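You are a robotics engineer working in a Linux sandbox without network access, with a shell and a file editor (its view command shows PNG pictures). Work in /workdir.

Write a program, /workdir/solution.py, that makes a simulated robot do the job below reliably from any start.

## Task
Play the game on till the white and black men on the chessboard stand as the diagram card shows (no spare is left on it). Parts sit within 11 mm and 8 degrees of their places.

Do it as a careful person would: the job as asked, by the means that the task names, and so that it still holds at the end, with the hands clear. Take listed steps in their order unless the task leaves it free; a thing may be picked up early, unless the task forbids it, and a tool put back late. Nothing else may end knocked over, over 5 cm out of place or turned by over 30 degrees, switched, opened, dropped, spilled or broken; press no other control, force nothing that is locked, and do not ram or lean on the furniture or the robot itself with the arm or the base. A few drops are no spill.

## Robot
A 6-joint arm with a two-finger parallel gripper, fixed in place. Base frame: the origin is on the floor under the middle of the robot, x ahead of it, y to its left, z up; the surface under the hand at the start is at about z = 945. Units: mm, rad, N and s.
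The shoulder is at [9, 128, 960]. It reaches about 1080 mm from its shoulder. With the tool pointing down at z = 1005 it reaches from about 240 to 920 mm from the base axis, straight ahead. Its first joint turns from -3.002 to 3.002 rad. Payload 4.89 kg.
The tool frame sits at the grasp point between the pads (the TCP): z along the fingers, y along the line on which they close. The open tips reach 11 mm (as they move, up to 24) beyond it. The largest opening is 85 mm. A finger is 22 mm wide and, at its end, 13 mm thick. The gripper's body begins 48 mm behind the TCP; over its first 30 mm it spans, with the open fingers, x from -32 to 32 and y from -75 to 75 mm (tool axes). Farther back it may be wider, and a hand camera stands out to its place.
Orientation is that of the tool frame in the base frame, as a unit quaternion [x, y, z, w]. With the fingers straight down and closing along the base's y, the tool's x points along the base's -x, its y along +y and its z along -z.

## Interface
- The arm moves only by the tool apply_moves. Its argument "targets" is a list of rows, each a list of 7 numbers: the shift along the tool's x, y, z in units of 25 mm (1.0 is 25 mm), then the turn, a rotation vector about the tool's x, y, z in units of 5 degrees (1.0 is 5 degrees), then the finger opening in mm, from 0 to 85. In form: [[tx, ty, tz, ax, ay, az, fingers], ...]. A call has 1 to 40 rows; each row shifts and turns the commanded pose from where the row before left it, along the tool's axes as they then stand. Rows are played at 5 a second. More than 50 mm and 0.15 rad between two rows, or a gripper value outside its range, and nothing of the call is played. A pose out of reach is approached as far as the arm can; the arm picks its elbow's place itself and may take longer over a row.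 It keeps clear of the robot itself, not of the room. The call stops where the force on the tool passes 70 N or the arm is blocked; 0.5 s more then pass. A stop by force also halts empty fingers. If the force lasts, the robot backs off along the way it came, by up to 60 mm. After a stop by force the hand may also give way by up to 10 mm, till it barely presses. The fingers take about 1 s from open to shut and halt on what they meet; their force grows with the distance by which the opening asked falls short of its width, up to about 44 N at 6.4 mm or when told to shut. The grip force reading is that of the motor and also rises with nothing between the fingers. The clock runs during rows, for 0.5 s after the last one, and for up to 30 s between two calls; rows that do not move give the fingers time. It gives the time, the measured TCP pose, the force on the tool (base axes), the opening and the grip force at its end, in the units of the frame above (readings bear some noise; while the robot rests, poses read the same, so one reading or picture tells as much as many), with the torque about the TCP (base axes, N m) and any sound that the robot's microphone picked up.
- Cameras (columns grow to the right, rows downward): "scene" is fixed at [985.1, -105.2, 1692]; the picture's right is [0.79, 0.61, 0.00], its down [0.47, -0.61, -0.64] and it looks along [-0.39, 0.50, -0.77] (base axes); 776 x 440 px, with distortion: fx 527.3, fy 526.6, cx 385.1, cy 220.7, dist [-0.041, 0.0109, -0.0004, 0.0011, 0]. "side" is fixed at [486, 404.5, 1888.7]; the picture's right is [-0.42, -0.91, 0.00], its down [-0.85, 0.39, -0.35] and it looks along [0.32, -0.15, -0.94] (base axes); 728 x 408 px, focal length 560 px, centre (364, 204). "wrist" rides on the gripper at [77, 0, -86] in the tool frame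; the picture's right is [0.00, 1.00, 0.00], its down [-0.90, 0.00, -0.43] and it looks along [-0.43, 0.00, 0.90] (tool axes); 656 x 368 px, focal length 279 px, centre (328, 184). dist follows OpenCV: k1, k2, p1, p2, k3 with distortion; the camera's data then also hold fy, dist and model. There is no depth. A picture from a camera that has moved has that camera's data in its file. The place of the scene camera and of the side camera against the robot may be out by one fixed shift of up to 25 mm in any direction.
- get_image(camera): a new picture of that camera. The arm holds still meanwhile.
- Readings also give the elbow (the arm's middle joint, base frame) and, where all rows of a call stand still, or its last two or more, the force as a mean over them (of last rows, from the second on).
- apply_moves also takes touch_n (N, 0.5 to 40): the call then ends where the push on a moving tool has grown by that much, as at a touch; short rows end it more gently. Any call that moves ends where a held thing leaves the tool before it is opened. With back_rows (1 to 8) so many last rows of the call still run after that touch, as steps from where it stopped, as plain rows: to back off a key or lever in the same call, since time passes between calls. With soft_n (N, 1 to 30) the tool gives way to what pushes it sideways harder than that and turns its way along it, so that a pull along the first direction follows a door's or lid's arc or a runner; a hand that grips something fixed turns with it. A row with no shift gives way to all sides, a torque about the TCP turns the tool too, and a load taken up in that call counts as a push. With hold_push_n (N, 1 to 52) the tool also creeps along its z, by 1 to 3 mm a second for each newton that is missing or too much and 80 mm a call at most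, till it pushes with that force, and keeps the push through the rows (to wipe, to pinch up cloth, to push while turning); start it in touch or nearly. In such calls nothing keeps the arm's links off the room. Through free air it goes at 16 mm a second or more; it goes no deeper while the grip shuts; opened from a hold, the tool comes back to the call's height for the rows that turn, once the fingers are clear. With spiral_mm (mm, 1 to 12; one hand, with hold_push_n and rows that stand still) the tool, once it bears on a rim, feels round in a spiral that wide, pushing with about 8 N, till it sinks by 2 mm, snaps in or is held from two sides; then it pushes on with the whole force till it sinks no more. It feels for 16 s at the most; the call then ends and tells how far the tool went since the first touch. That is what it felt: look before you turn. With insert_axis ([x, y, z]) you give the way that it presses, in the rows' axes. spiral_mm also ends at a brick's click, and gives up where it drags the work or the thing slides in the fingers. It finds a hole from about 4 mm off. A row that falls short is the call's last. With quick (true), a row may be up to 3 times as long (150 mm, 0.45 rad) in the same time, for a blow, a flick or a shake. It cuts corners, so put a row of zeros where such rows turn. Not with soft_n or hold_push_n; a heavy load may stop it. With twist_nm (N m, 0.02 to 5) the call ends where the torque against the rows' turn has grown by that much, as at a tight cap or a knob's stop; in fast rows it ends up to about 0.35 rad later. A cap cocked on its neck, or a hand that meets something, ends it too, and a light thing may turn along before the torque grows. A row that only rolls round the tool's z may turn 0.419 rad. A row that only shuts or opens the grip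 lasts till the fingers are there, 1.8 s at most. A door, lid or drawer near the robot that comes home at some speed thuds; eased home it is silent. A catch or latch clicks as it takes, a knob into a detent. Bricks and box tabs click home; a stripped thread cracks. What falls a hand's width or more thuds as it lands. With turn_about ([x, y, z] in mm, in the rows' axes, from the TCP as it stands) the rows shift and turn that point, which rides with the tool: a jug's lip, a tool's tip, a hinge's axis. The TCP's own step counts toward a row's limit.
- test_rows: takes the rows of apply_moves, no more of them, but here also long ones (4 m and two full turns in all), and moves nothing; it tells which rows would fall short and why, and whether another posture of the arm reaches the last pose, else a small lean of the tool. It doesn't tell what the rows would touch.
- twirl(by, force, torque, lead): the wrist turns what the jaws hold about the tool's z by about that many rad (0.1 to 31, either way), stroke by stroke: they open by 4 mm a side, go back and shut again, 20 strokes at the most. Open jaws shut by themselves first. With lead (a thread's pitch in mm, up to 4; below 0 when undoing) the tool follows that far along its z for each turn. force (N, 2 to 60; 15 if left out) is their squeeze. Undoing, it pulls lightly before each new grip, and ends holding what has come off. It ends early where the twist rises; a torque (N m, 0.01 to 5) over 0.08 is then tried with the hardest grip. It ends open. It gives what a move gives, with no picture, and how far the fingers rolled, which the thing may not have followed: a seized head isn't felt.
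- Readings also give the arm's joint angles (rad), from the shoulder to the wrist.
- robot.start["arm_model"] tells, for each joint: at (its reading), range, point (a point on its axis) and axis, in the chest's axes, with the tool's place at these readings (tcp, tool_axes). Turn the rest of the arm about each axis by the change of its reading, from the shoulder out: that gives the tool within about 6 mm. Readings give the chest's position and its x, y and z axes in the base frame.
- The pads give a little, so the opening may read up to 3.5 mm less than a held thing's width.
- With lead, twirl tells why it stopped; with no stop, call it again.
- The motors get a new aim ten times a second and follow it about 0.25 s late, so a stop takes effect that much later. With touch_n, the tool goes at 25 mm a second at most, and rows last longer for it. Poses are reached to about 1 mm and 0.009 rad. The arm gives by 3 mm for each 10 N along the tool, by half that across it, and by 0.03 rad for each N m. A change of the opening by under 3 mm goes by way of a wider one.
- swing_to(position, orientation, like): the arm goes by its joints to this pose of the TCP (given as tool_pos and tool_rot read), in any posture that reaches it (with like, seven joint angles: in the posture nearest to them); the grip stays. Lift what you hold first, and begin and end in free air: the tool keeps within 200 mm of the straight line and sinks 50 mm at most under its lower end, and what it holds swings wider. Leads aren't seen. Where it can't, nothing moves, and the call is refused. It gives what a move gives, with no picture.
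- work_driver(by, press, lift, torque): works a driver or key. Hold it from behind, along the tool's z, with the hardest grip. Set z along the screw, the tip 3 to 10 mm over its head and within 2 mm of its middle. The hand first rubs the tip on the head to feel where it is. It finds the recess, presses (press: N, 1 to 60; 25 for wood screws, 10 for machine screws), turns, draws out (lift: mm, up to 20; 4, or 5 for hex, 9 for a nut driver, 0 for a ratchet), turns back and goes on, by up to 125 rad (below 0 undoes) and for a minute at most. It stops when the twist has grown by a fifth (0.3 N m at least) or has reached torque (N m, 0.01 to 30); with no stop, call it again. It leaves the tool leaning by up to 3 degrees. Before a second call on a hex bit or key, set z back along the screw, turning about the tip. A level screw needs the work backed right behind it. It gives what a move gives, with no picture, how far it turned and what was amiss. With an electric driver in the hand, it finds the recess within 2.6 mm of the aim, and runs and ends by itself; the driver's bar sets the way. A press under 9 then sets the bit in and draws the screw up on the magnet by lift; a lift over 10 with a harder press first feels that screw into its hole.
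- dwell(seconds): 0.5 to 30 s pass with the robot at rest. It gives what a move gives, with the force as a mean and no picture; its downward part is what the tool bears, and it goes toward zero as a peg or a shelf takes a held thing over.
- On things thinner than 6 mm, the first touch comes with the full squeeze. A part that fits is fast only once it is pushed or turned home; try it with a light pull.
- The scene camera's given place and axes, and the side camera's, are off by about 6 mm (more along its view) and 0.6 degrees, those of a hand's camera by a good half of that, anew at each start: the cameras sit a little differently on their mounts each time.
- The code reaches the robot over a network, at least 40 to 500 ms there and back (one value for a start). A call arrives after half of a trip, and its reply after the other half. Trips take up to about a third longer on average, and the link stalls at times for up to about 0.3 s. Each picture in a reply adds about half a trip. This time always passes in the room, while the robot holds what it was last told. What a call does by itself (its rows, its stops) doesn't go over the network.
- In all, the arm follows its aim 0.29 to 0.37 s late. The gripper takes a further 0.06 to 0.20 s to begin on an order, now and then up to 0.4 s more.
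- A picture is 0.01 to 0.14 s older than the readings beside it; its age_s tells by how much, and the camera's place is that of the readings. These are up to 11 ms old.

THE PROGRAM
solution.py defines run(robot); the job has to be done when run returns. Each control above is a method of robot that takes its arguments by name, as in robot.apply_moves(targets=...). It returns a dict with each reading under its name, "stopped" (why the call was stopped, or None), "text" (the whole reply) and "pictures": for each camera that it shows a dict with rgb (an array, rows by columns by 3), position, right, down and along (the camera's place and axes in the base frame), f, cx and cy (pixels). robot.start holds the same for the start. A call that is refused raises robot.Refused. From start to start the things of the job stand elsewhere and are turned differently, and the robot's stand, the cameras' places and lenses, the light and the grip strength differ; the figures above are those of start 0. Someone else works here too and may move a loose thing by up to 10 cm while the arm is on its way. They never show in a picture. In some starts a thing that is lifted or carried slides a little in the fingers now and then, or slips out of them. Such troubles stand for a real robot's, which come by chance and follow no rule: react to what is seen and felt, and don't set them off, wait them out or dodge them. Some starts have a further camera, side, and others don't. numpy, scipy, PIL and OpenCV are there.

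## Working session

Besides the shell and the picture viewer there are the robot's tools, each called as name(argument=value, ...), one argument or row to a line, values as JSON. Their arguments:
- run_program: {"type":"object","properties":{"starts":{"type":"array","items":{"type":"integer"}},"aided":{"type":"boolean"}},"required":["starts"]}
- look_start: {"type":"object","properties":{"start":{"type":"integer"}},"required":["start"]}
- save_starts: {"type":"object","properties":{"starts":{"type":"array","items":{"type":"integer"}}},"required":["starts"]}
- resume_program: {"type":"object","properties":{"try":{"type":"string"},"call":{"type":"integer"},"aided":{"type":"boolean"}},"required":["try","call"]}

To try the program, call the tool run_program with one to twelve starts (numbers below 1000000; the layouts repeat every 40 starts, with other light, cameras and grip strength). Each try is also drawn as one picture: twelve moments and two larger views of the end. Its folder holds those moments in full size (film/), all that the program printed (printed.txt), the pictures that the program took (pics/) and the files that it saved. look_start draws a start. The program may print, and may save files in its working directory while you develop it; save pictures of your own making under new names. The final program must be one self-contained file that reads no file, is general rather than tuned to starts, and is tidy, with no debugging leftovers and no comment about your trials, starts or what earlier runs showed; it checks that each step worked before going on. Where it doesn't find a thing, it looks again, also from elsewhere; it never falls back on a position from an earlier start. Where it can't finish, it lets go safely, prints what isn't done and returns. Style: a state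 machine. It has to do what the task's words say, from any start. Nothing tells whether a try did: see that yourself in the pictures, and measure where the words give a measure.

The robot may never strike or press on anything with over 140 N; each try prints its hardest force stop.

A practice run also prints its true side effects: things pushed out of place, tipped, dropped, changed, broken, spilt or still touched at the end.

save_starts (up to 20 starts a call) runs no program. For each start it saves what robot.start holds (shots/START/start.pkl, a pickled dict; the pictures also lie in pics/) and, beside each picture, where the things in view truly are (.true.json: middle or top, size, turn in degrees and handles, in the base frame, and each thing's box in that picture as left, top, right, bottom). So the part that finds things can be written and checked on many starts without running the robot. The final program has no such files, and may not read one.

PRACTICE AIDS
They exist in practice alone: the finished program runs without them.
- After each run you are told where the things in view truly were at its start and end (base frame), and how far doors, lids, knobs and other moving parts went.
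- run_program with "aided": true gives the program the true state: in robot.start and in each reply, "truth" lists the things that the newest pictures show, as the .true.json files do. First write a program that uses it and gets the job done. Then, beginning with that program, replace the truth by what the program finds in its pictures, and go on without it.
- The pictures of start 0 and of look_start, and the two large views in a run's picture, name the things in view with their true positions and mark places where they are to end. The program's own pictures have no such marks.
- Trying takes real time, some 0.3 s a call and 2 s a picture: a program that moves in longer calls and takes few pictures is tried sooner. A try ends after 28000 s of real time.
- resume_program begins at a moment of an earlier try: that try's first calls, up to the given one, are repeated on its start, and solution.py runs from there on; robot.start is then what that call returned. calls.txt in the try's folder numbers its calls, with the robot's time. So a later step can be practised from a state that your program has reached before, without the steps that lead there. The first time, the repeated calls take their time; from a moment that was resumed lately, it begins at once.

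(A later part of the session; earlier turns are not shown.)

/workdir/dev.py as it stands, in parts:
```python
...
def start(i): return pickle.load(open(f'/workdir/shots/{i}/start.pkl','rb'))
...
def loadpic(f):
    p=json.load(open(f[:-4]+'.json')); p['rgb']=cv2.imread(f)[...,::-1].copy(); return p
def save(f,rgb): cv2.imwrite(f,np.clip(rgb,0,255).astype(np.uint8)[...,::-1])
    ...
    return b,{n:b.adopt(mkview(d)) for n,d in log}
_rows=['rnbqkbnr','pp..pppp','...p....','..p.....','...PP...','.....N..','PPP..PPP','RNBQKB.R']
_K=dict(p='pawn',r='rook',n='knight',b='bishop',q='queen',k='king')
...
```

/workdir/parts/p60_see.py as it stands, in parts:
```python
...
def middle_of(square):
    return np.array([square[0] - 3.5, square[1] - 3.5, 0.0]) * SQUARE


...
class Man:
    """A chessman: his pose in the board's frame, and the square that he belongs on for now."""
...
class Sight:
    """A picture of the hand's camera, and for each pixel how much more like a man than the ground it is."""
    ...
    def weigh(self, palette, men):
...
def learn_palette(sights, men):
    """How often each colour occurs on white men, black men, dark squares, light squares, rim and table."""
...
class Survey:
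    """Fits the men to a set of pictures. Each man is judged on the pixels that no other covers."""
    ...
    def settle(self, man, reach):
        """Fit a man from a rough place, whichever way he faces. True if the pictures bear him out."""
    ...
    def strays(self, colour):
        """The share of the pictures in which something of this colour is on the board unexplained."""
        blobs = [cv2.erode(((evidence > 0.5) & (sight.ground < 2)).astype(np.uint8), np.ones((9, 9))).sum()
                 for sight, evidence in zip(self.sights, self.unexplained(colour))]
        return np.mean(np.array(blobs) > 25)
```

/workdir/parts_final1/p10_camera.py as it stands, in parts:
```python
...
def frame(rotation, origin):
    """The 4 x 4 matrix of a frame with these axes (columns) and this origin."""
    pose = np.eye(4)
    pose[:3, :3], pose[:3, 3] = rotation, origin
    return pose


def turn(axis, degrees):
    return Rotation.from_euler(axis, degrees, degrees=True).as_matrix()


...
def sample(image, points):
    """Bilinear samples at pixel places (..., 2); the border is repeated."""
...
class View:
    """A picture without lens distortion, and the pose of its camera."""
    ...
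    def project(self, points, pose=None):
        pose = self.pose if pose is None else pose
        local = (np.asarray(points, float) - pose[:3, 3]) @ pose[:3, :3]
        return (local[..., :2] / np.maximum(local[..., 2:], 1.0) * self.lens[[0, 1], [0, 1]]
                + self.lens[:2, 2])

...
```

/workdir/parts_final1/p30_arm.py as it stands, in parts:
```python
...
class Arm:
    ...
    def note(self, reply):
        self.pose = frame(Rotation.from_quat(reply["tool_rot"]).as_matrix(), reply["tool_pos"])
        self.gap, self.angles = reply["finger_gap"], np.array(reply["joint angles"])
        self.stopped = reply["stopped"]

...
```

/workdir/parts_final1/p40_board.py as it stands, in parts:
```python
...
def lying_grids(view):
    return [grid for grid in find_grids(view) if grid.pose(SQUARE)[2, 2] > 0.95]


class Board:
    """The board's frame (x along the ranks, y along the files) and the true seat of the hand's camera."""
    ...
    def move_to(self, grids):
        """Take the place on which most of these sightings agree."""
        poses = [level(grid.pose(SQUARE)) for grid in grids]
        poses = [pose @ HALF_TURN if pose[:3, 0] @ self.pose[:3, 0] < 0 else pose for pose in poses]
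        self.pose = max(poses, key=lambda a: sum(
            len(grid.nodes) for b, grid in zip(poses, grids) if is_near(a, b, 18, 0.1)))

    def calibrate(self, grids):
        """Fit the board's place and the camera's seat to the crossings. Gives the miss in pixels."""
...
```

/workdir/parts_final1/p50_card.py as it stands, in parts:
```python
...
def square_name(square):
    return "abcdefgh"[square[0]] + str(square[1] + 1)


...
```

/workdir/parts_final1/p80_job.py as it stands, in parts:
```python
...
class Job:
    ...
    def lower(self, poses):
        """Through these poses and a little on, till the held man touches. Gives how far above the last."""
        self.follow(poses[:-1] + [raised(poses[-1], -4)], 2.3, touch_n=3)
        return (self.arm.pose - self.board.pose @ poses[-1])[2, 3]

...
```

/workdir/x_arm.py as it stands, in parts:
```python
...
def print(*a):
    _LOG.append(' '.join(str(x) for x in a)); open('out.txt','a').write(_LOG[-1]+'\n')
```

run_program(
  starts=[30,31,32,33,34,35,36,37,38,39],
)

```text
start 30: the program ran to its end; ended at 261 s after 104 calls; force stops 0; side effects: none; picture: runs/024_start30/film.png
truly, at the start (base frame, mm): chess rook middle [446.0, 219.0, 999.0], turned -163.0 degrees; chess knight middle [473.0, 195.0, 1001.0], turned 105.0 degrees; chess bishop middle [503.0, 165.0, 1002.0], turned 136.0 degrees; chess queen middle [530.0, 139.0, 1006.0], turned -141.0 degrees; chess king middle [558.0, 112.0, 1011.0], turned -92.0 degrees; chess bishop middle [587.0, 84.0, 1002.0], turned 36.0 degrees; chess rook middle [643.0, 30.0, 999.0], turned -115.0 degrees; chess pawn middle [474.0, 249.0, 993.0], turned -119.0 degrees; chess pawn middle [502.0, 220.0, 993.0], turned 139.0 degrees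; chess pawn middle [530.0, 193.0, 993.0], turned -47.0 degrees; chess pawn middle [616.0, 111.0, 993.0], turned 146.0 degrees; chess pawn middle [641.0, 85.0, 993.0], turned 45.0 degrees; chess pawn middle [670.0, 57.0, 993.0], turned -180.0 degrees; chess knight middle [643.0, 139.0, 1001.0], turned 15.0 degrees; chess pawn middle [613.0, 222.0, 993.0], turned -71.0 degrees; chess pawn middle [641.0, 194.0, 993.0], turned 13.0 degrees
truly, at the end (base frame, mm): chess rook middle [446.0, 219.0, 999.0], turned -163.0 degrees; chess knight middle [557.0, 225.0, 1001.0], turned 105.0 degrees; chess bishop middle [503.0, 165.0, 1002.0], turned 136.0 degrees; chess queen middle [530.0, 139.0, 1006.0], turned -141.0 degrees; chess king middle [614.0, 57.0, 1011.0], turned -92.0 degrees; chess bishop middle [586.0, 140.0, 1002.0], turned 36.0 degrees; chess rook middle [587.0, 83.0, 999.0], turned -115.0 degrees; chess pawn middle [474.0, 249.0, 993.0], turned -119.0 degrees; chess pawn middle [502.0, 220.0, 993.0], turned 139.0 degrees; chess pawn middle [530.0, 193.0, 993.0], turned -47.0 degrees; chess pawn middle [616.0, 111.0, 993.0], turned 146.0 degrees; chess pawn middle [641.0, 85.0, 993.0], turned 45.0 degrees; chess pawn middle [670.0, 57.0, 993.0], turned -180.0 degrees; chess knight middle [643.0, 139.0, 1001.0], turned 15.0 degrees; chess pawn middle [613.0, 222.0, 993.0], turned -71.0 degrees; chess pawn middle [641.0, 194.0, 993.0], turned 13.0 degrees
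Moves on the card: g8-f6, b1-c3, e7-e6, f1-e2, f8-e7, e1-g1, h1-f1, a7-a6
The men stand as the card shows.

start 31: the program ran to its end; ended at 263 s after 104 calls; force stops 0; side effects: none; picture: runs/024_start31/film.png
truly, at the start (base frame, mm): chess rook middle [446.0, 219.0, 999.0], turned -163.0 degrees; chess knight middle [473.0, 195.0, 1001.0], turned 105.0 degrees; chess bishop middle [503.0, 165.0, 1002.0], turned 136.0 degrees; chess queen middle [530.0, 139.0, 1006.0], turned -141.0 degrees; chess king middle [558.0, 112.0, 1011.0], turned -92.0 degrees; chess bishop middle [587.0, 84.0, 1002.0], turned 36.0 degrees; chess rook middle [643.0, 30.0, 999.0], turned -115.0 degrees; chess pawn middle [474.0, 249.0, 993.0], turned -119.0 degrees; chess pawn middle [502.0, 220.0, 993.0], turned 139.0 degrees; chess pawn middle [530.0, 193.0, 993.0], turned -47.0 degrees; chess pawn middle [616.0, 111.0, 993.0], turned 146.0 degrees; chess pawn middle [641.0, 85.0, 993.0], turned 45.0 degrees; chess pawn middle [670.0, 57.0, 993.0], turned -180.0 degrees; chess knight middle [643.0, 139.0, 1001.0], turned 15.0 degrees; chess pawn middle [613.0, 222.0, 993.0], turned -71.0 degrees; chess pawn middle [641.0, 194.0, 993.0], turned 13.0 degrees
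truly, at the end (base frame, mm): chess rook middle [446.0, 219.0, 999.0], turned -163.0 degrees; chess knight middle [556.0, 224.0, 1001.0], turned 105.0 degrees; chess bishop middle [503.0, 165.0, 1002.0], turned 136.0 degrees; chess queen middle [530.0, 139.0, 1006.0], turned -141.0 degrees; chess king middle [614.0, 57.0, 1011.0], turned -92.0 degrees; chess bishop middle [586.0, 140.0, 1002.0], turned 36.0 degrees; chess rook middle [586.0, 85.0, 999.0], turned -115.0 degrees; chess pawn middle [474.0, 249.0, 993.0], turned -119.0 degrees; chess pawn middle [502.0, 220.0, 993.0], turned 139.0 degrees; chess pawn middle [530.0, 193.0, 993.0], turned -47.0 degrees; chess pawn middle [616.0, 111.0, 993.0], turned 146.0 degrees; chess pawn middle [641.0, 85.0, 993.0], turned 45.0 degrees; chess pawn middle [670.0, 57.0, 993.0], turned -180.0 degrees; chess knight middle [643.0, 139.0, 1001.0], turned 15.0 degrees; chess pawn middle [613.0, 222.0, 993.0], turned -71.0 degrees; chess pawn middle [641.0, 194.0, 993.0], turned 13.0 degrees
Moves on the card: g8-f6, b1-c3, e7-e6, f1-e2, f8-e7, e1-g1, h1-f1, a7-a6
The men stand as the card shows.

start 32: the program ran to its end; ended at 262 s after 104 calls; force stops 0; side effects: none; picture: runs/024_start32/film.png
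truly, at the start (base frame, mm): chess rook middle [481.0, 184.0, 999.0], turned -163.0 degrees; chess knight middle [508.0, 159.0, 1001.0], turned 105.0 degrees; chess bishop middle [539.0, 129.0, 1002.0], turned 136.0 degrees; chess queen middle [566.0, 103.0, 1006.0], turned -141.0 degrees; chess king middle [594.0, 77.0, 1011.0], turned -92.0 degrees; chess bishop middle [622.0, 49.0, 1002.0], turned 36.0 degrees; chess rook middle [678.0, -5.0, 999.0], turned -115.0 degrees; chess pawn middle [509.0, 213.0, 993.0], turned -119.0 degrees; chess pawn middle [538.0, 184.0, 993.0], turned 139.0 degrees; chess pawn middle [565.0, 158.0, 993.0], turned -47.0 degrees; chess pawn middle [651.0, 75.0, 993.0], turned 146.0 degrees; chess pawn middle [677.0, 49.0, 993.0], turned 45.0 degrees; chess pawn middle [706.0, 22.0, 993.0], turned -180.0 degrees; chess knight middle [678.0, 104.0, 1001.0], turned 15.0 degrees; chess pawn middle [649.0, 187.0, 993.0], turned -71.0 degrees; chess pawn middle [676.0, 159.0, 993.0], turned 13.0 degrees
truly, at the end (base frame, mm): chess rook middle [481.0, 184.0, 999.0], turned -163.0 degrees; chess knight middle [591.0, 188.0, 1001.0], turned 105.0 degrees; chess bishop middle [539.0, 129.0, 1002.0], turned 136.0 degrees; chess queen middle [566.0, 103.0, 1006.0], turned -141.0 degrees; chess king middle [650.0, 22.0, 1011.0], turned -91.0 degrees; chess bishop middle [622.0, 104.0, 1002.0], turned 36.0 degrees; chess rook middle [623.0, 47.0, 999.0], turned -114.0 degrees; chess pawn middle [509.0, 213.0, 993.0], turned -119.0 degrees; chess pawn middle [538.0, 184.0, 993.0], turned 139.0 degrees; chess pawn middle [565.0, 158.0, 993.0], turned -47.0 degrees; chess pawn middle [651.0, 75.0, 993.0], turned 146.0 degrees; chess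 pawn middle [677.0, 49.0, 993.0], turned 45.0 degrees; chess pawn middle [706.0, 22.0, 993.0], turned -180.0 degrees; chess knight middle [678.0, 104.0, 1001.0], turned 15.0 degrees; chess pawn middle [649.0, 187.0, 993.0], turned -71.0 degrees; chess pawn middle [676.0, 159.0, 993.0], turned 13.0 degrees
Moves on the card: g8-f6, b1-c3, e7-e6, f1-e2, f8-e7, e1-g1, h1-f1, a7-a6
The men stand as the card shows.

start 33: the program ran to its end; ended at 294 s after 104 calls; force stops 0; side effects: none; picture: runs/024_start33/film.png
truly, at the start (base frame, mm): chess rook middle [517.0, 149.0, 999.0], turned -163.0 degrees; chess knight middle [543.0, 124.0, 1001.0], turned 105.0 degrees; chess bishop middle [574.0, 94.0, 1002.0], turned 136.0 degrees; chess queen middle [601.0, 68.0, 1006.0], turned -141.0 degrees; chess king middle [629.0, 42.0, 1011.0], turned -92.0 degrees; chess bishop middle [658.0, 13.0, 1002.0], turned 36.0 degrees; chess rook middle [713.0, -41.0, 999.0], turned -115.0 degrees; chess pawn middle [544.0, 178.0, 993.0], turned -119.0 degrees; chess pawn middle [573.0, 149.0, 993.0], turned 139.0 degrees; chess pawn middle [601.0, 122.0, 993.0], turned -47.0 degrees; chess pawn middle [686.0, 40.0, 993.0], turned 146.0 degrees; chess pawn middle [712.0, 14.0, 993.0], turned 45.0 degrees; chess pawn middle [741.0, -13.0, 993.0], turned -180.0 degrees; chess knight middle [714.0, 69.0, 1001.0], turned 15.0 degrees; chess pawn middle [684.0, 152.0, 993.0], turned -71.0 degrees; chess pawn middle [711.0, 123.0, 993.0], turned 13.0 degrees
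truly, at the end (base frame, mm): chess rook middle [517.0, 149.0, 999.0], turned -163.0 degrees; chess knight middle [628.0, 153.0, 1001.0], turned 105.0 degrees; chess bishop middle [574.0, 94.0, 1002.0], turned 136.0 degrees; chess queen middle [601.0, 68.0, 1006.0], turned -141.0 degrees; chess king middle [686.0, -13.0, 1011.0], turned -92.0 degrees; chess bishop middle [657.0, 68.0, 1002.0], turned 36.0 degrees; chess rook middle [659.0, 13.0, 999.0], turned -115.0 degrees; chess pawn middle [544.0, 178.0, 993.0], turned -119.0 degrees; chess pawn middle [573.0, 149.0, 993.0], turned 139.0 degrees; chess pawn middle [601.0, 122.0, 993.0], turned -47.0 degrees; chess pawn middle [686.0, 40.0, 993.0], turned 146.0 degrees; chess pawn middle [712.0, 14.0, 993.0], turned 45.0 degrees; chess pawn middle [741.0, -13.0, 993.0], turned -180.0 degrees; chess knight middle [714.0, 69.0, 1001.0], turned 15.0 degrees; chess pawn middle [684.0, 152.0, 993.0], turned -71.0 degrees; chess pawn middle [711.0, 123.0, 993.0], turned 13.0 degrees
Moves on the card: g8-f6, b1-c3, e7-e6, f1-e2, f8-e7, e1-g1, h1-f1, a7-a6
The men stand as the card shows.

start 34: the program ran to its end; ended at 272 s after 104 calls; force stops 0; side effects: none; picture: runs/024_start34/film.png
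truly, at the start (base frame, mm): chess rook middle [517.0, 148.0, 999.0], turned -163.0 degrees; chess knight middle [543.0, 124.0, 1001.0], turned 105.0 degrees; chess bishop middle [574.0, 94.0, 1002.0], turned 136.0 degrees; chess queen middle [601.0, 68.0, 1006.0], turned -141.0 degrees; chess king middle [629.0, 41.0, 1011.0], turned -92.0 degrees; chess bishop middle [658.0, 13.0, 1002.0], turned 36.0 degrees; chess rook middle [713.0, -41.0, 999.0], turned -115.0 degrees; chess pawn middle [544.0, 178.0, 993.0], turned -119.0 degrees; chess pawn middle [573.0, 149.0, 993.0], turned 139.0 degrees; chess pawn middle [601.0, 122.0, 993.0], turned -47.0 degrees; chess pawn middle [686.0, 40.0, 993.0], turned 146.0 degrees; chess pawn middle [712.0, 14.0, 993.0], turned 45.0 degrees; chess pawn middle [741.0, -14.0, 993.0], turned -180.0 degrees; chess knight middle [714.0, 68.0, 1001.0], turned 15.0 degrees; chess pawn middle [684.0, 151.0, 993.0], turned -71.0 degrees; chess pawn middle [711.0, 123.0, 993.0], turned 13.0 degrees
truly, at the end (base frame, mm): chess rook middle [517.0, 148.0, 999.0], turned -163.0 degrees; chess knight middle [628.0, 152.0, 1001.0], turned 105.0 degrees; chess bishop middle [574.0, 94.0, 1002.0], turned 136.0 degrees; chess queen middle [601.0, 68.0, 1006.0], turned -141.0 degrees; chess king middle [686.0, -14.0, 1011.0], turned -92.0 degrees; chess bishop middle [657.0, 69.0, 1002.0], turned 36.0 degrees; chess rook middle [658.0, 13.0, 999.0], turned -115.0 degrees; chess pawn middle [544.0, 178.0, 993.0], turned -119.0 degrees; chess pawn middle [573.0, 149.0, 993.0], turned 139.0 degrees; chess pawn middle [601.0, 122.0, 993.0], turned -47.0 degrees; chess pawn middle [686.0, 40.0, 993.0], turned 146.0 degrees; chess pawn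 middle [712.0, 14.0, 993.0], turned 45.0 degrees; chess pawn middle [741.0, -14.0, 993.0], turned -180.0 degrees; chess knight middle [714.0, 68.0, 1001.0], turned 15.0 degrees; chess pawn middle [684.0, 151.0, 993.0], turned -71.0 degrees; chess pawn middle [711.0, 123.0, 993.0], turned 13.0 degrees
Moves on the card: g8-f6, b1-c3, e7-e6, f1-e2, f8-e7, e1-g1, h1-f1, a7-a6
The men stand as the card shows.

start 35: the program ran to its end; ended at 290 s after 104 calls; force stops 0; side effects: none; picture: runs/024_start35/film.png
truly, at the start (base frame, mm): chess rook middle [446.0, 290.0, 999.0], turned -163.0 degrees; chess knight middle [473.0, 265.0, 1001.0], turned 105.0 degrees; chess bishop middle [503.0, 235.0, 1002.0], turned 136.0 degrees; chess queen middle [530.0, 209.0, 1006.0], turned -141.0 degrees; chess king middle [558.0, 183.0, 1011.0], turned -92.0 degrees; chess bishop middle [587.0, 154.0, 1002.0], turned 36.0 degrees; chess rook middle [643.0, 100.0, 999.0], turned -115.0 degrees; chess pawn middle [474.0, 319.0, 993.0], turned -119.0 degrees; chess pawn middle [502.0, 290.0, 993.0], turned 139.0 degrees; chess pawn middle [530.0, 264.0, 993.0], turned -47.0 degrees; chess pawn middle [616.0, 181.0, 993.0], turned 146.0 degrees; chess pawn middle [641.0, 155.0, 993.0], turned 45.0 degrees; chess pawn middle [670.0, 128.0, 993.0], turned -180.0 degrees; chess knight middle [643.0, 210.0, 1001.0], turned 15.0 degrees; chess pawn middle [613.0, 293.0, 993.0], turned -71.0 degrees; chess pawn middle [641.0, 265.0, 993.0], turned 13.0 degrees
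truly, at the end (base frame, mm): chess rook middle [446.0, 290.0, 999.0], turned -163.0 degrees; chess knight middle [555.0, 293.0, 1001.0], turned 105.0 degrees; chess bishop middle [503.0, 235.0, 1002.0], turned 136.0 degrees; chess queen middle [530.0, 209.0, 1006.0], turned -141.0 degrees; chess king middle [614.0, 128.0, 1011.0], turned -92.0 degrees; chess bishop middle [585.0, 209.0, 1002.0], turned 36.0 degrees; chess rook middle [587.0, 154.0, 999.0], turned -115.0 degrees; chess pawn middle [474.0, 319.0, 993.0], turned -119.0 degrees; chess pawn middle [502.0, 290.0, 993.0], turned 139.0 degrees; chess pawn middle [530.0, 264.0, 993.0], turned -47.0 degrees; chess pawn middle [616.0, 181.0, 993.0], turned 146.0 degrees; chess pawn middle [641.0, 155.0, 993.0], turned 45.0 degrees; chess pawn middle [670.0, 128.0, 993.0], turned -180.0 degrees; chess knight middle [643.0, 210.0, 1001.0], turned 15.0 degrees; chess pawn middle [613.0, 293.0, 993.0], turned -71.0 degrees; chess pawn middle [641.0, 265.0, 993.0], turned 13.0 degrees
Moves on the card: g8-f6, b1-c3, e7-e6, f1-e2, f8-e7, e1-g1, h1-f1, a7-a6
The men stand as the card shows.

start 36: the program ran to its end; ended at 259 s after 104 calls; force stops 0; side effects: none; picture: runs/024_start36/film.png
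truly, at the start (base frame, mm): chess rook middle [411.0, 184.0, 999.0], turned -163.0 degrees; chess knight middle [437.0, 159.0, 1001.0], turned 105.0 degrees; chess bishop middle [468.0, 129.0, 1002.0], turned 136.0 degrees; chess queen middle [495.0, 103.0, 1006.0], turned -141.0 degrees; chess king middle [523.0, 77.0, 1011.0], turned -92.0 degrees; chess bishop middle [552.0, 48.0, 1002.0], turned 36.0 degrees; chess rook middle [607.0, -6.0, 999.0], turned -115.0 degrees; chess pawn middle [438.0, 213.0, 993.0], turned -119.0 degrees; chess pawn middle [467.0, 184.0, 993.0], turned 139.0 degrees; chess pawn middle [495.0, 158.0, 993.0], turned -47.0 degrees; chess pawn middle [580.0, 75.0, 993.0], turned 146.0 degrees; chess pawn middle [606.0, 49.0, 993.0], turned 45.0 degrees; chess pawn middle [635.0, 22.0, 993.0], turned -180.0 degrees; chess knight middle [608.0, 104.0, 1001.0], turned 15.0 degrees; chess pawn middle [578.0, 187.0, 993.0], turned -71.0 degrees; chess pawn middle [605.0, 159.0, 993.0], turned 13.0 degrees
truly, at the end (base frame, mm): chess rook middle [411.0, 184.0, 999.0], turned -163.0 degrees; chess knight middle [521.0, 188.0, 1001.0], turned 105.0 degrees; chess bishop middle [468.0, 129.0, 1002.0], turned 136.0 degrees; chess queen middle [495.0, 103.0, 1006.0], turned -141.0 degrees; chess king middle [579.0, 21.0, 1011.0], turned -92.0 degrees; chess bishop middle [550.0, 104.0, 1002.0], turned 35.0 degrees; chess rook middle [553.0, 48.0, 999.0], turned -115.0 degrees; chess pawn middle [438.0, 213.0, 993.0], turned -119.0 degrees; chess pawn middle [467.0, 184.0, 993.0], turned 139.0 degrees; chess pawn middle [495.0, 158.0, 993.0], turned -47.0 degrees; chess pawn middle [580.0, 75.0, 993.0], turned 146.0 degrees; chess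 pawn middle [606.0, 49.0, 993.0], turned 45.0 degrees; chess pawn middle [635.0, 22.0, 993.0], turned -180.0 degrees; chess knight middle [608.0, 104.0, 1001.0], turned 15.0 degrees; chess pawn middle [578.0, 187.0, 993.0], turned -71.0 degrees; chess pawn middle [605.0, 159.0, 993.0], turned 13.0 degrees
Moves on the card: g8-f6, b1-c3, e7-e6, f1-e2, f8-e7, e1-g1, h1-f1, a7-a6
The men stand as the card shows.

start 37: the program ran to its end; ended at 269 s after 104 calls; force stops 0; side effects: none; picture: runs/024_start37/film.png
truly, at the start (base frame, mm): chess rook middle [552.0, 255.0, 999.0], turned -163.0 degrees; chess knight middle [579.0, 230.0, 1001.0], turned 105.0 degrees; chess bishop middle [609.0, 200.0, 1002.0], turned 136.0 degrees; chess queen middle [636.0, 174.0, 1006.0], turned -141.0 degrees; chess king middle [664.0, 148.0, 1011.0], turned -92.0 degrees; chess bishop middle [693.0, 119.0, 1002.0], turned 36.0 degrees; chess rook middle [749.0, 65.0, 999.0], turned -115.0 degrees; chess pawn middle [580.0, 284.0, 993.0], turned -119.0 degrees; chess pawn middle [608.0, 255.0, 993.0], turned 139.0 degrees; chess pawn middle [636.0, 229.0, 993.0], turned -47.0 degrees; chess pawn middle [722.0, 146.0, 993.0], turned 146.0 degrees; chess pawn middle [747.0, 120.0, 993.0], turned 45.0 degrees; chess pawn middle [776.0, 93.0, 993.0], turned -180.0 degrees; chess knight middle [749.0, 175.0, 1001.0], turned 15.0 degrees; chess pawn middle [719.0, 258.0, 993.0], turned -71.0 degrees; chess pawn middle [747.0, 230.0, 993.0], turned 13.0 degrees
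truly, at the end (base frame, mm): chess rook middle [552.0, 255.0, 999.0], turned -163.0 degrees; chess knight middle [663.0, 260.0, 1001.0], turned 105.0 degrees; chess bishop middle [609.0, 200.0, 1002.0], turned 136.0 degrees; chess queen middle [636.0, 174.0, 1006.0], turned -141.0 degrees; chess king middle [724.0, 92.0, 1011.0], turned -92.0 degrees; chess bishop middle [693.0, 176.0, 1002.0], turned 36.0 degrees; chess rook middle [693.0, 121.0, 999.0], turned -115.0 degrees; chess pawn middle [580.0, 284.0, 993.0], turned -119.0 degrees; chess pawn middle [608.0, 255.0, 993.0], turned 139.0 degrees; chess pawn middle [636.0, 229.0, 993.0], turned -47.0 degrees; chess pawn middle [722.0, 146.0, 993.0], turned 146.0 degrees; chess pawn middle [747.0, 120.0, 993.0], turned 45.0 degrees; chess pawn middle [776.0, 93.0, 993.0], turned -180.0 degrees; chess knight middle [749.0, 175.0, 1001.0], turned 15.0 degrees; chess pawn middle [719.0, 258.0, 993.0], turned -71.0 degrees; chess pawn middle [747.0, 230.0, 993.0], turned 13.0 degrees
Moves on the card: g8-f6, b1-c3, e7-e6, f1-e2, f8-e7, e1-g1, h1-f1, a7-a6
The men stand as the card shows.

start 38: the program ran to its end; ended at 320 s after 104 calls; force stops 0; side effects: none; picture: runs/024_start38/film.png
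truly, at the start (base frame, mm): chess rook middle [552.0, 254.0, 999.0], turned -163.0 degrees; chess knight middle [579.0, 230.0, 1001.0], turned 105.0 degrees; chess bishop middle [609.0, 200.0, 1002.0], turned 136.0 degrees; chess queen middle [637.0, 174.0, 1006.0], turned -141.0 degrees; chess king middle [665.0, 147.0, 1011.0], turned -92.0 degrees; chess bishop middle [693.0, 119.0, 1002.0], turned 36.0 degrees; chess rook middle [749.0, 65.0, 999.0], turned -115.0 degrees; chess pawn middle [580.0, 284.0, 993.0], turned -119.0 degrees; chess pawn middle [608.0, 255.0, 993.0], turned 139.0 degrees; chess pawn middle [636.0, 228.0, 993.0], turned -47.0 degrees; chess pawn middle [722.0, 146.0, 993.0], turned 146.0 degrees; chess pawn middle [747.0, 120.0, 993.0], turned 45.0 degrees; chess pawn middle [777.0, 92.0, 993.0], turned -180.0 degrees; chess knight middle [749.0, 174.0, 1001.0], turned 15.0 degrees; chess pawn middle [719.0, 257.0, 993.0], turned -71.0 degrees; chess pawn middle [747.0, 229.0, 993.0], turned 13.0 degrees
truly, at the end (base frame, mm): chess rook middle [552.0, 254.0, 999.0], turned -163.0 degrees; chess knight middle [662.0, 259.0, 1001.0], turned 104.0 degrees; chess bishop middle [609.0, 200.0, 1002.0], turned 136.0 degrees; chess queen middle [637.0, 174.0, 1006.0], turned -141.0 degrees; chess king middle [723.0, 92.0, 1011.0], turned -101.0 degrees; chess bishop middle [691.0, 174.0, 1002.0], turned 36.0 degrees; chess rook middle [693.0, 119.0, 999.0], turned -115.0 degrees; chess pawn middle [580.0, 284.0, 993.0], turned -119.0 degrees; chess pawn middle [608.0, 255.0, 993.0], turned 139.0 degrees; chess pawn middle [636.0, 228.0, 993.0], turned -47.0 degrees; chess pawn middle [722.0, 146.0, 993.0], turned 146.0 degrees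; chess pawn middle [747.0, 120.0, 993.0], turned 45.0 degrees; chess pawn middle [777.0, 92.0, 993.0], turned -180.0 degrees; chess knight middle [749.0, 174.0, 1001.0], turned 15.0 degrees; chess pawn middle [719.0, 257.0, 993.0], turned -71.0 degrees; chess pawn middle [747.0, 229.0, 993.0], turned 13.0 degrees
Moves on the card: g8-f6, b1-c3, e7-e6, f1-e2, f8-e7, e1-g1, h1-f1, a7-a6
The men stand as the card shows.

start 39: the program ran to its end; ended at 279 s after 104 calls; force stops 0; side effects: none; picture: runs/024_start39/film.png
truly, at the start (base frame, mm): chess rook middle [481.0, 254.0, 999.0], turned -163.0 degrees; chess knight middle [508.0, 230.0, 1001.0], turned 105.0 degrees; chess bishop middle [539.0, 200.0, 1002.0], turned 136.0 degrees; chess queen middle [566.0, 174.0, 1006.0], turned -141.0 degrees; chess king middle [594.0, 147.0, 1011.0], turned -92.0 degrees; chess bishop middle [622.0, 119.0, 1002.0], turned 36.0 degrees; chess rook middle [678.0, 65.0, 999.0], turned -115.0 degrees; chess pawn middle [509.0, 284.0, 993.0], turned -119.0 degrees; chess pawn middle [538.0, 255.0, 993.0], turned 139.0 degrees; chess pawn middle [565.0, 228.0, 993.0], turned -47.0 degrees; chess pawn middle [651.0, 146.0, 993.0], turned 146.0 degrees; chess pawn middle [677.0, 120.0, 993.0], turned 45.0 degrees; chess pawn middle [706.0, 92.0, 993.0], turned -180.0 degrees; chess knight middle [678.0, 174.0, 1001.0], turned 15.0 degrees; chess pawn middle [649.0, 257.0, 993.0], turned -71.0 degrees; chess pawn middle [676.0, 229.0, 993.0], turned 13.0 degrees
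truly, at the end (base frame, mm): chess rook middle [481.0, 254.0, 999.0], turned -163.0 degrees; chess knight middle [591.0, 258.0, 1001.0], turned 105.0 degrees; chess bishop middle [539.0, 200.0, 1002.0], turned 136.0 degrees; chess queen middle [566.0, 174.0, 1006.0], turned -141.0 degrees; chess king middle [650.0, 92.0, 1011.0], turned -92.0 degrees; chess bishop middle [621.0, 175.0, 1002.0], turned 36.0 degrees; chess rook middle [623.0, 120.0, 999.0], turned -116.0 degrees; chess pawn middle [509.0, 284.0, 993.0], turned -119.0 degrees; chess pawn middle [538.0, 255.0, 993.0], turned 139.0 degrees; chess pawn middle [565.0, 228.0, 993.0], turned -47.0 degrees; chess pawn middle [651.0, 146.0, 993.0], turned 146.0 degrees; chess pawn middle [677.0, 120.0, 993.0], turned 45.0 degrees; chess pawn middle [706.0, 92.0, 993.0], turned -180.0 degrees; chess knight middle [678.0, 174.0, 1001.0], turned 15.0 degrees; chess pawn middle [649.0, 257.0, 993.0], turned -71.0 degrees; chess pawn middle [676.0, 229.0, 993.0], turned 13.0 degrees
Moves on the card: g8-f6, b1-c3, e7-e6, f1-e2, f8-e7, e1-g1, h1-f1, a7-a6
The men stand as the card shows.
```

```bash
cd /workdir && ls runs/024_start38 runs/024_start38/film; ls runs/024_start38/pics | tail -14; ls runs/024_start38/pics | head -30 | tr '\n' ' '; tail -5 runs/024_start38/calls.txt | cut -c1-200
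```

```text
runs/024_start38:
calls.txt
film
film.png
pics
printed.txt
solution.py

runs/024_start38/film:
00_0s.png
01_22s.png
02_44s.png
03_67s.png
04_85s.png
05_115s.png
06_148s.png
07_176s.png
08_212s.png
09_239s.png
10_283s.png
11_320s.png
119_wrist.json
119_wrist.png
121_wrist.json
121_wrist.png
123_wrist.json
123_wrist.png
126_wrist.json
126_wrist.png
128_wrist.json
128_wrist.png
130_wrist.json
130_wrist.png
133_wrist.json
133_wrist.png
000_scene.json 000_scene.png 000_side.json 000_side.png 000_wrist.json 000_wrist.png 003_wrist.json 003_wrist.png 005_wrist.json 005_wrist.png 008_wrist.json 008_wrist.png 011_wrist.json 011_wrist.png 013_wrist.json 013_wrist.png 016_wrist.json 016_wrist.png 019_wrist.json 019_wrist.png 020_scene.json 020_scene.png 021_side.json 021_side.png 024_wrist.json 024_wrist.png 026_wrist.json 026_wrist.png 029_wrist.json 029_wrist.png 100 308.3 s get_image
101 312.5 s apply_moves
102 312.9 s get_image
103 319.4 s apply_moves
104 319.9 s get_image
```

View /workdir/runs/024_start38/film.png

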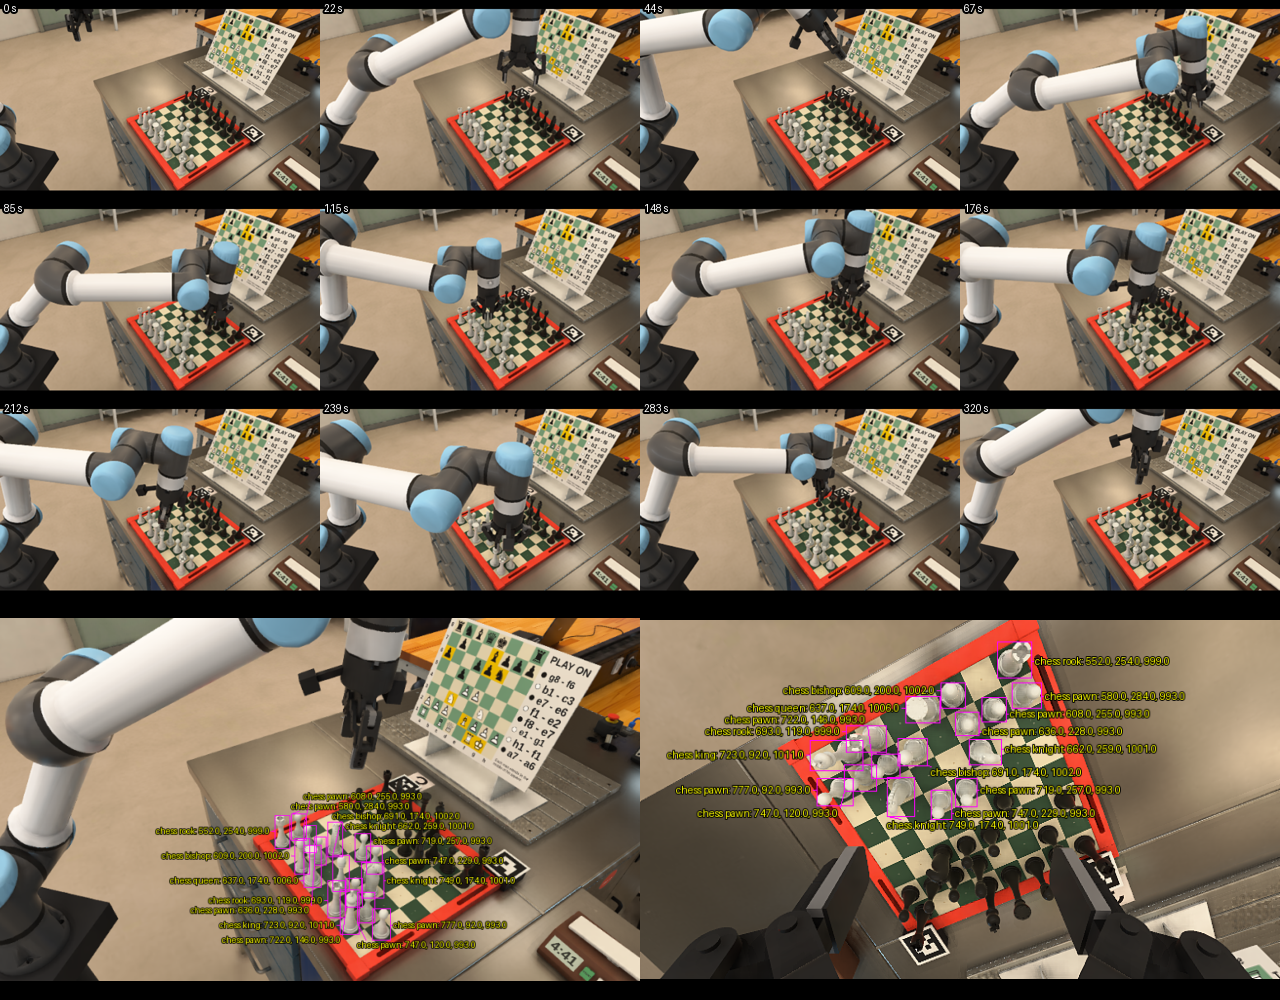

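```bash
cd /workdir && cat > t23.py <<'E'
from dev import *
rows=['rnbqk..r','.p..bppp','p..ppn..','..p.....','...PP...','..N..N..','PPP.BPPP','R.BQ.RK.']
K=dict(p='pawn',r='rook',n='knight',b='bishop',q='queen',k='king')
tiles=[]
for s in range(30,40):
    fs=sorted(glob.glob(f'runs/024_start{s}/pics/*_wrist.png'))[-6:]
    views=[View(loadpic(f)) for f in fs]; eye=None
    st=start(0); v0=View(st['pictures']['wrist']); eye=np.linalg.inv(frame(Rotation.from_quat(st['tool_rot']).as_matrix(),st['tool_pos']))@v0.given
    for v in views: v.tool=v.given@np.linalg.inv(eye); v.gap=85.
    b=Board(); b.pose=frame(turn('z',-44),[0,0,0]); grids=[g for v in views for g in lying_grids(v)[:1]]; b.move_to(grids); b.calibrate(grids)
    men=[Man('white' if c.isupper() else 'black',K[c.lower()],(i,7-j)) for j,r in enumerate(rows) for i,c in enumerate(r) if c!='.']
    sights=[Sight(v,b) for v in views]; pal=learn_palette(sights,men); sights=[x.weigh(pal,men) for x in sights]
    S=Survey(sights,men); ok=[S.settle(m,12) for m in men]
    off={m:np.linalg.norm(m.foot-middle_of(m.square)) for m in men}
    w=max(off,key=off.get)
    print(s,'all borne out',all(ok),'worst',w,round(off[w],1),'moved black',{square_name(m.square):round(float(off[m]),1) for m in men if m.square in((5,5),(4,5),(4,6),(0,5))},'strays',S.strays('white'),S.strays('black'))
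    v=views[3]; X,Y=np.meshgrid(np.linspace(-185,185,400),np.linspace(195,-185,410))
    im=sample(v.rgb,v.project(np.dstack([X,Y,0*X]))); im=255*(np.clip(im,0,255)/255)**0.7; im=np.ascontiguousarray(im)
    for m in men:
        if m.colour=='black':
            c=middle_of(m.square); cv2.circle(im,(int((c[0]+185)/370*399),int((195-c[1])/380*409)),2,(0,255,255) if m.square not in((5,5),(4,5),(4,6),(0,5)) else (255,0,255),-1)
    cv2.putText(im,str(s),(5,400),0,0.8,(255,255,0),2); tiles.append(im)
tiles+= [tiles[0]*0]*2
save('v/end.png',np.vstack([np.hstack(tiles[k:k+4]) for k in (0,4,8)]))
E
python t23.py
```

```text
30 all borne out True worst the white king for g1 2.2 moved black {'e7': 1.4, 'a6': 0.8, 'e6': 1.4, 'f6': 1.0} strays 0.0 0.0
31 all borne out True worst the black pawn for b7 2.2 moved black {'e7': 2.2, 'a6': 1.0, 'e6': 0.0, 'f6': 1.4} strays 0.0 0.0
32 all borne out True worst the black rook for a8 2.2 moved black {'e7': 1.0, 'a6': 1.1, 'e6': 1.4, 'f6': 0.0} strays 0.0 0.0
33 all borne out True worst the black pawn for b7 2.0 moved black {'e7': 1.4, 'a6': 0.0, 'e6': 1.0, 'f6': 1.0} strays 0.0 0.0
34 all borne out True worst the black pawn for g7 2.2 moved black {'e7': 1.0, 'a6': 1.1, 'e6': 1.4, 'f6': 1.4} strays 0.0 0.0
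35 all borne out True worst the black rook for a8 2.2 moved black {'e7': 1.4, 'a6': 1.4, 'e6': 0.0, 'f6': 2.2} strays 0.0 0.0
36 all borne out True worst the black rook for a8 2.2 moved black {'e7': 1.0, 'a6': 1.0, 'e6': 1.0, 'f6': 1.4} strays 0.0 0.0
37 all borne out True worst the black bishop for e7 4.2 moved black {'e7': 4.2, 'a6': 1.0, 'e6': 2.0, 'f6': 1.0} strays 0.0 0.0
38 all borne out True worst the black pawn for b7 2.2 moved black {'e7': 1.4, 'a6': 1.4, 'e6': 1.0, 'f6': 1.4} strays 0.0 0.0
39 all borne out True worst the black rook for a8 2.2 moved black {'e7': 2.0, 'a6': 1.0, 'e6': 1.4, 'f6': 1.4} strays 0.0 0.0
```

View /workdir/v/end.png

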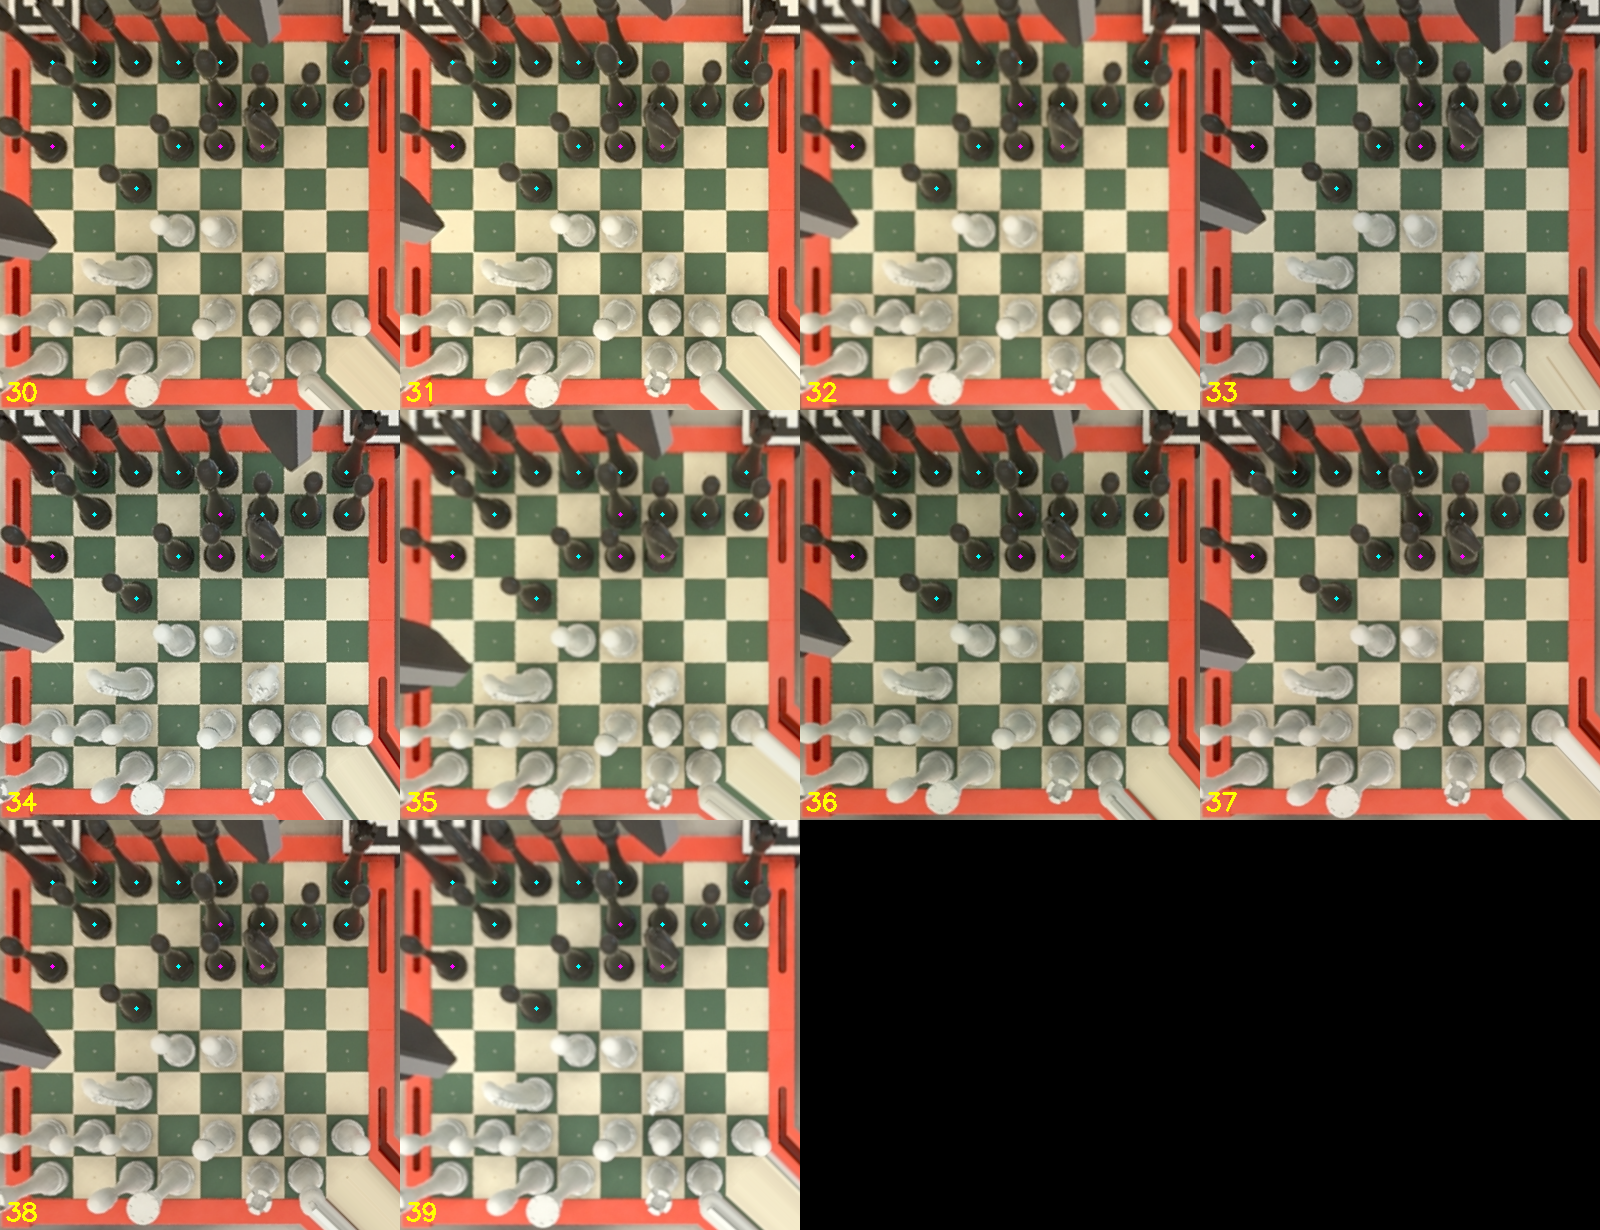

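```bash
cd /workdir && md5sum solution.py runs/024_start30/solution.py runs/024_start39/solution.py && cat runs/024_start3*/printed.txt | sort | uniq -c
```

```text
144f92eb0c8e3b7d64a2818962c4975a  solution.py
144f92eb0c8e3b7d64a2818962c4975a  runs/024_start30/solution.py
144f92eb0c8e3b7d64a2818962c4975a  runs/024_start39/solution.py
     10 Moves on the card: g8-f6, b1-c3, e7-e6, f1-e2, f8-e7, e1-g1, h1-f1, a7-a6
     10 The men stand as the card shows.
```

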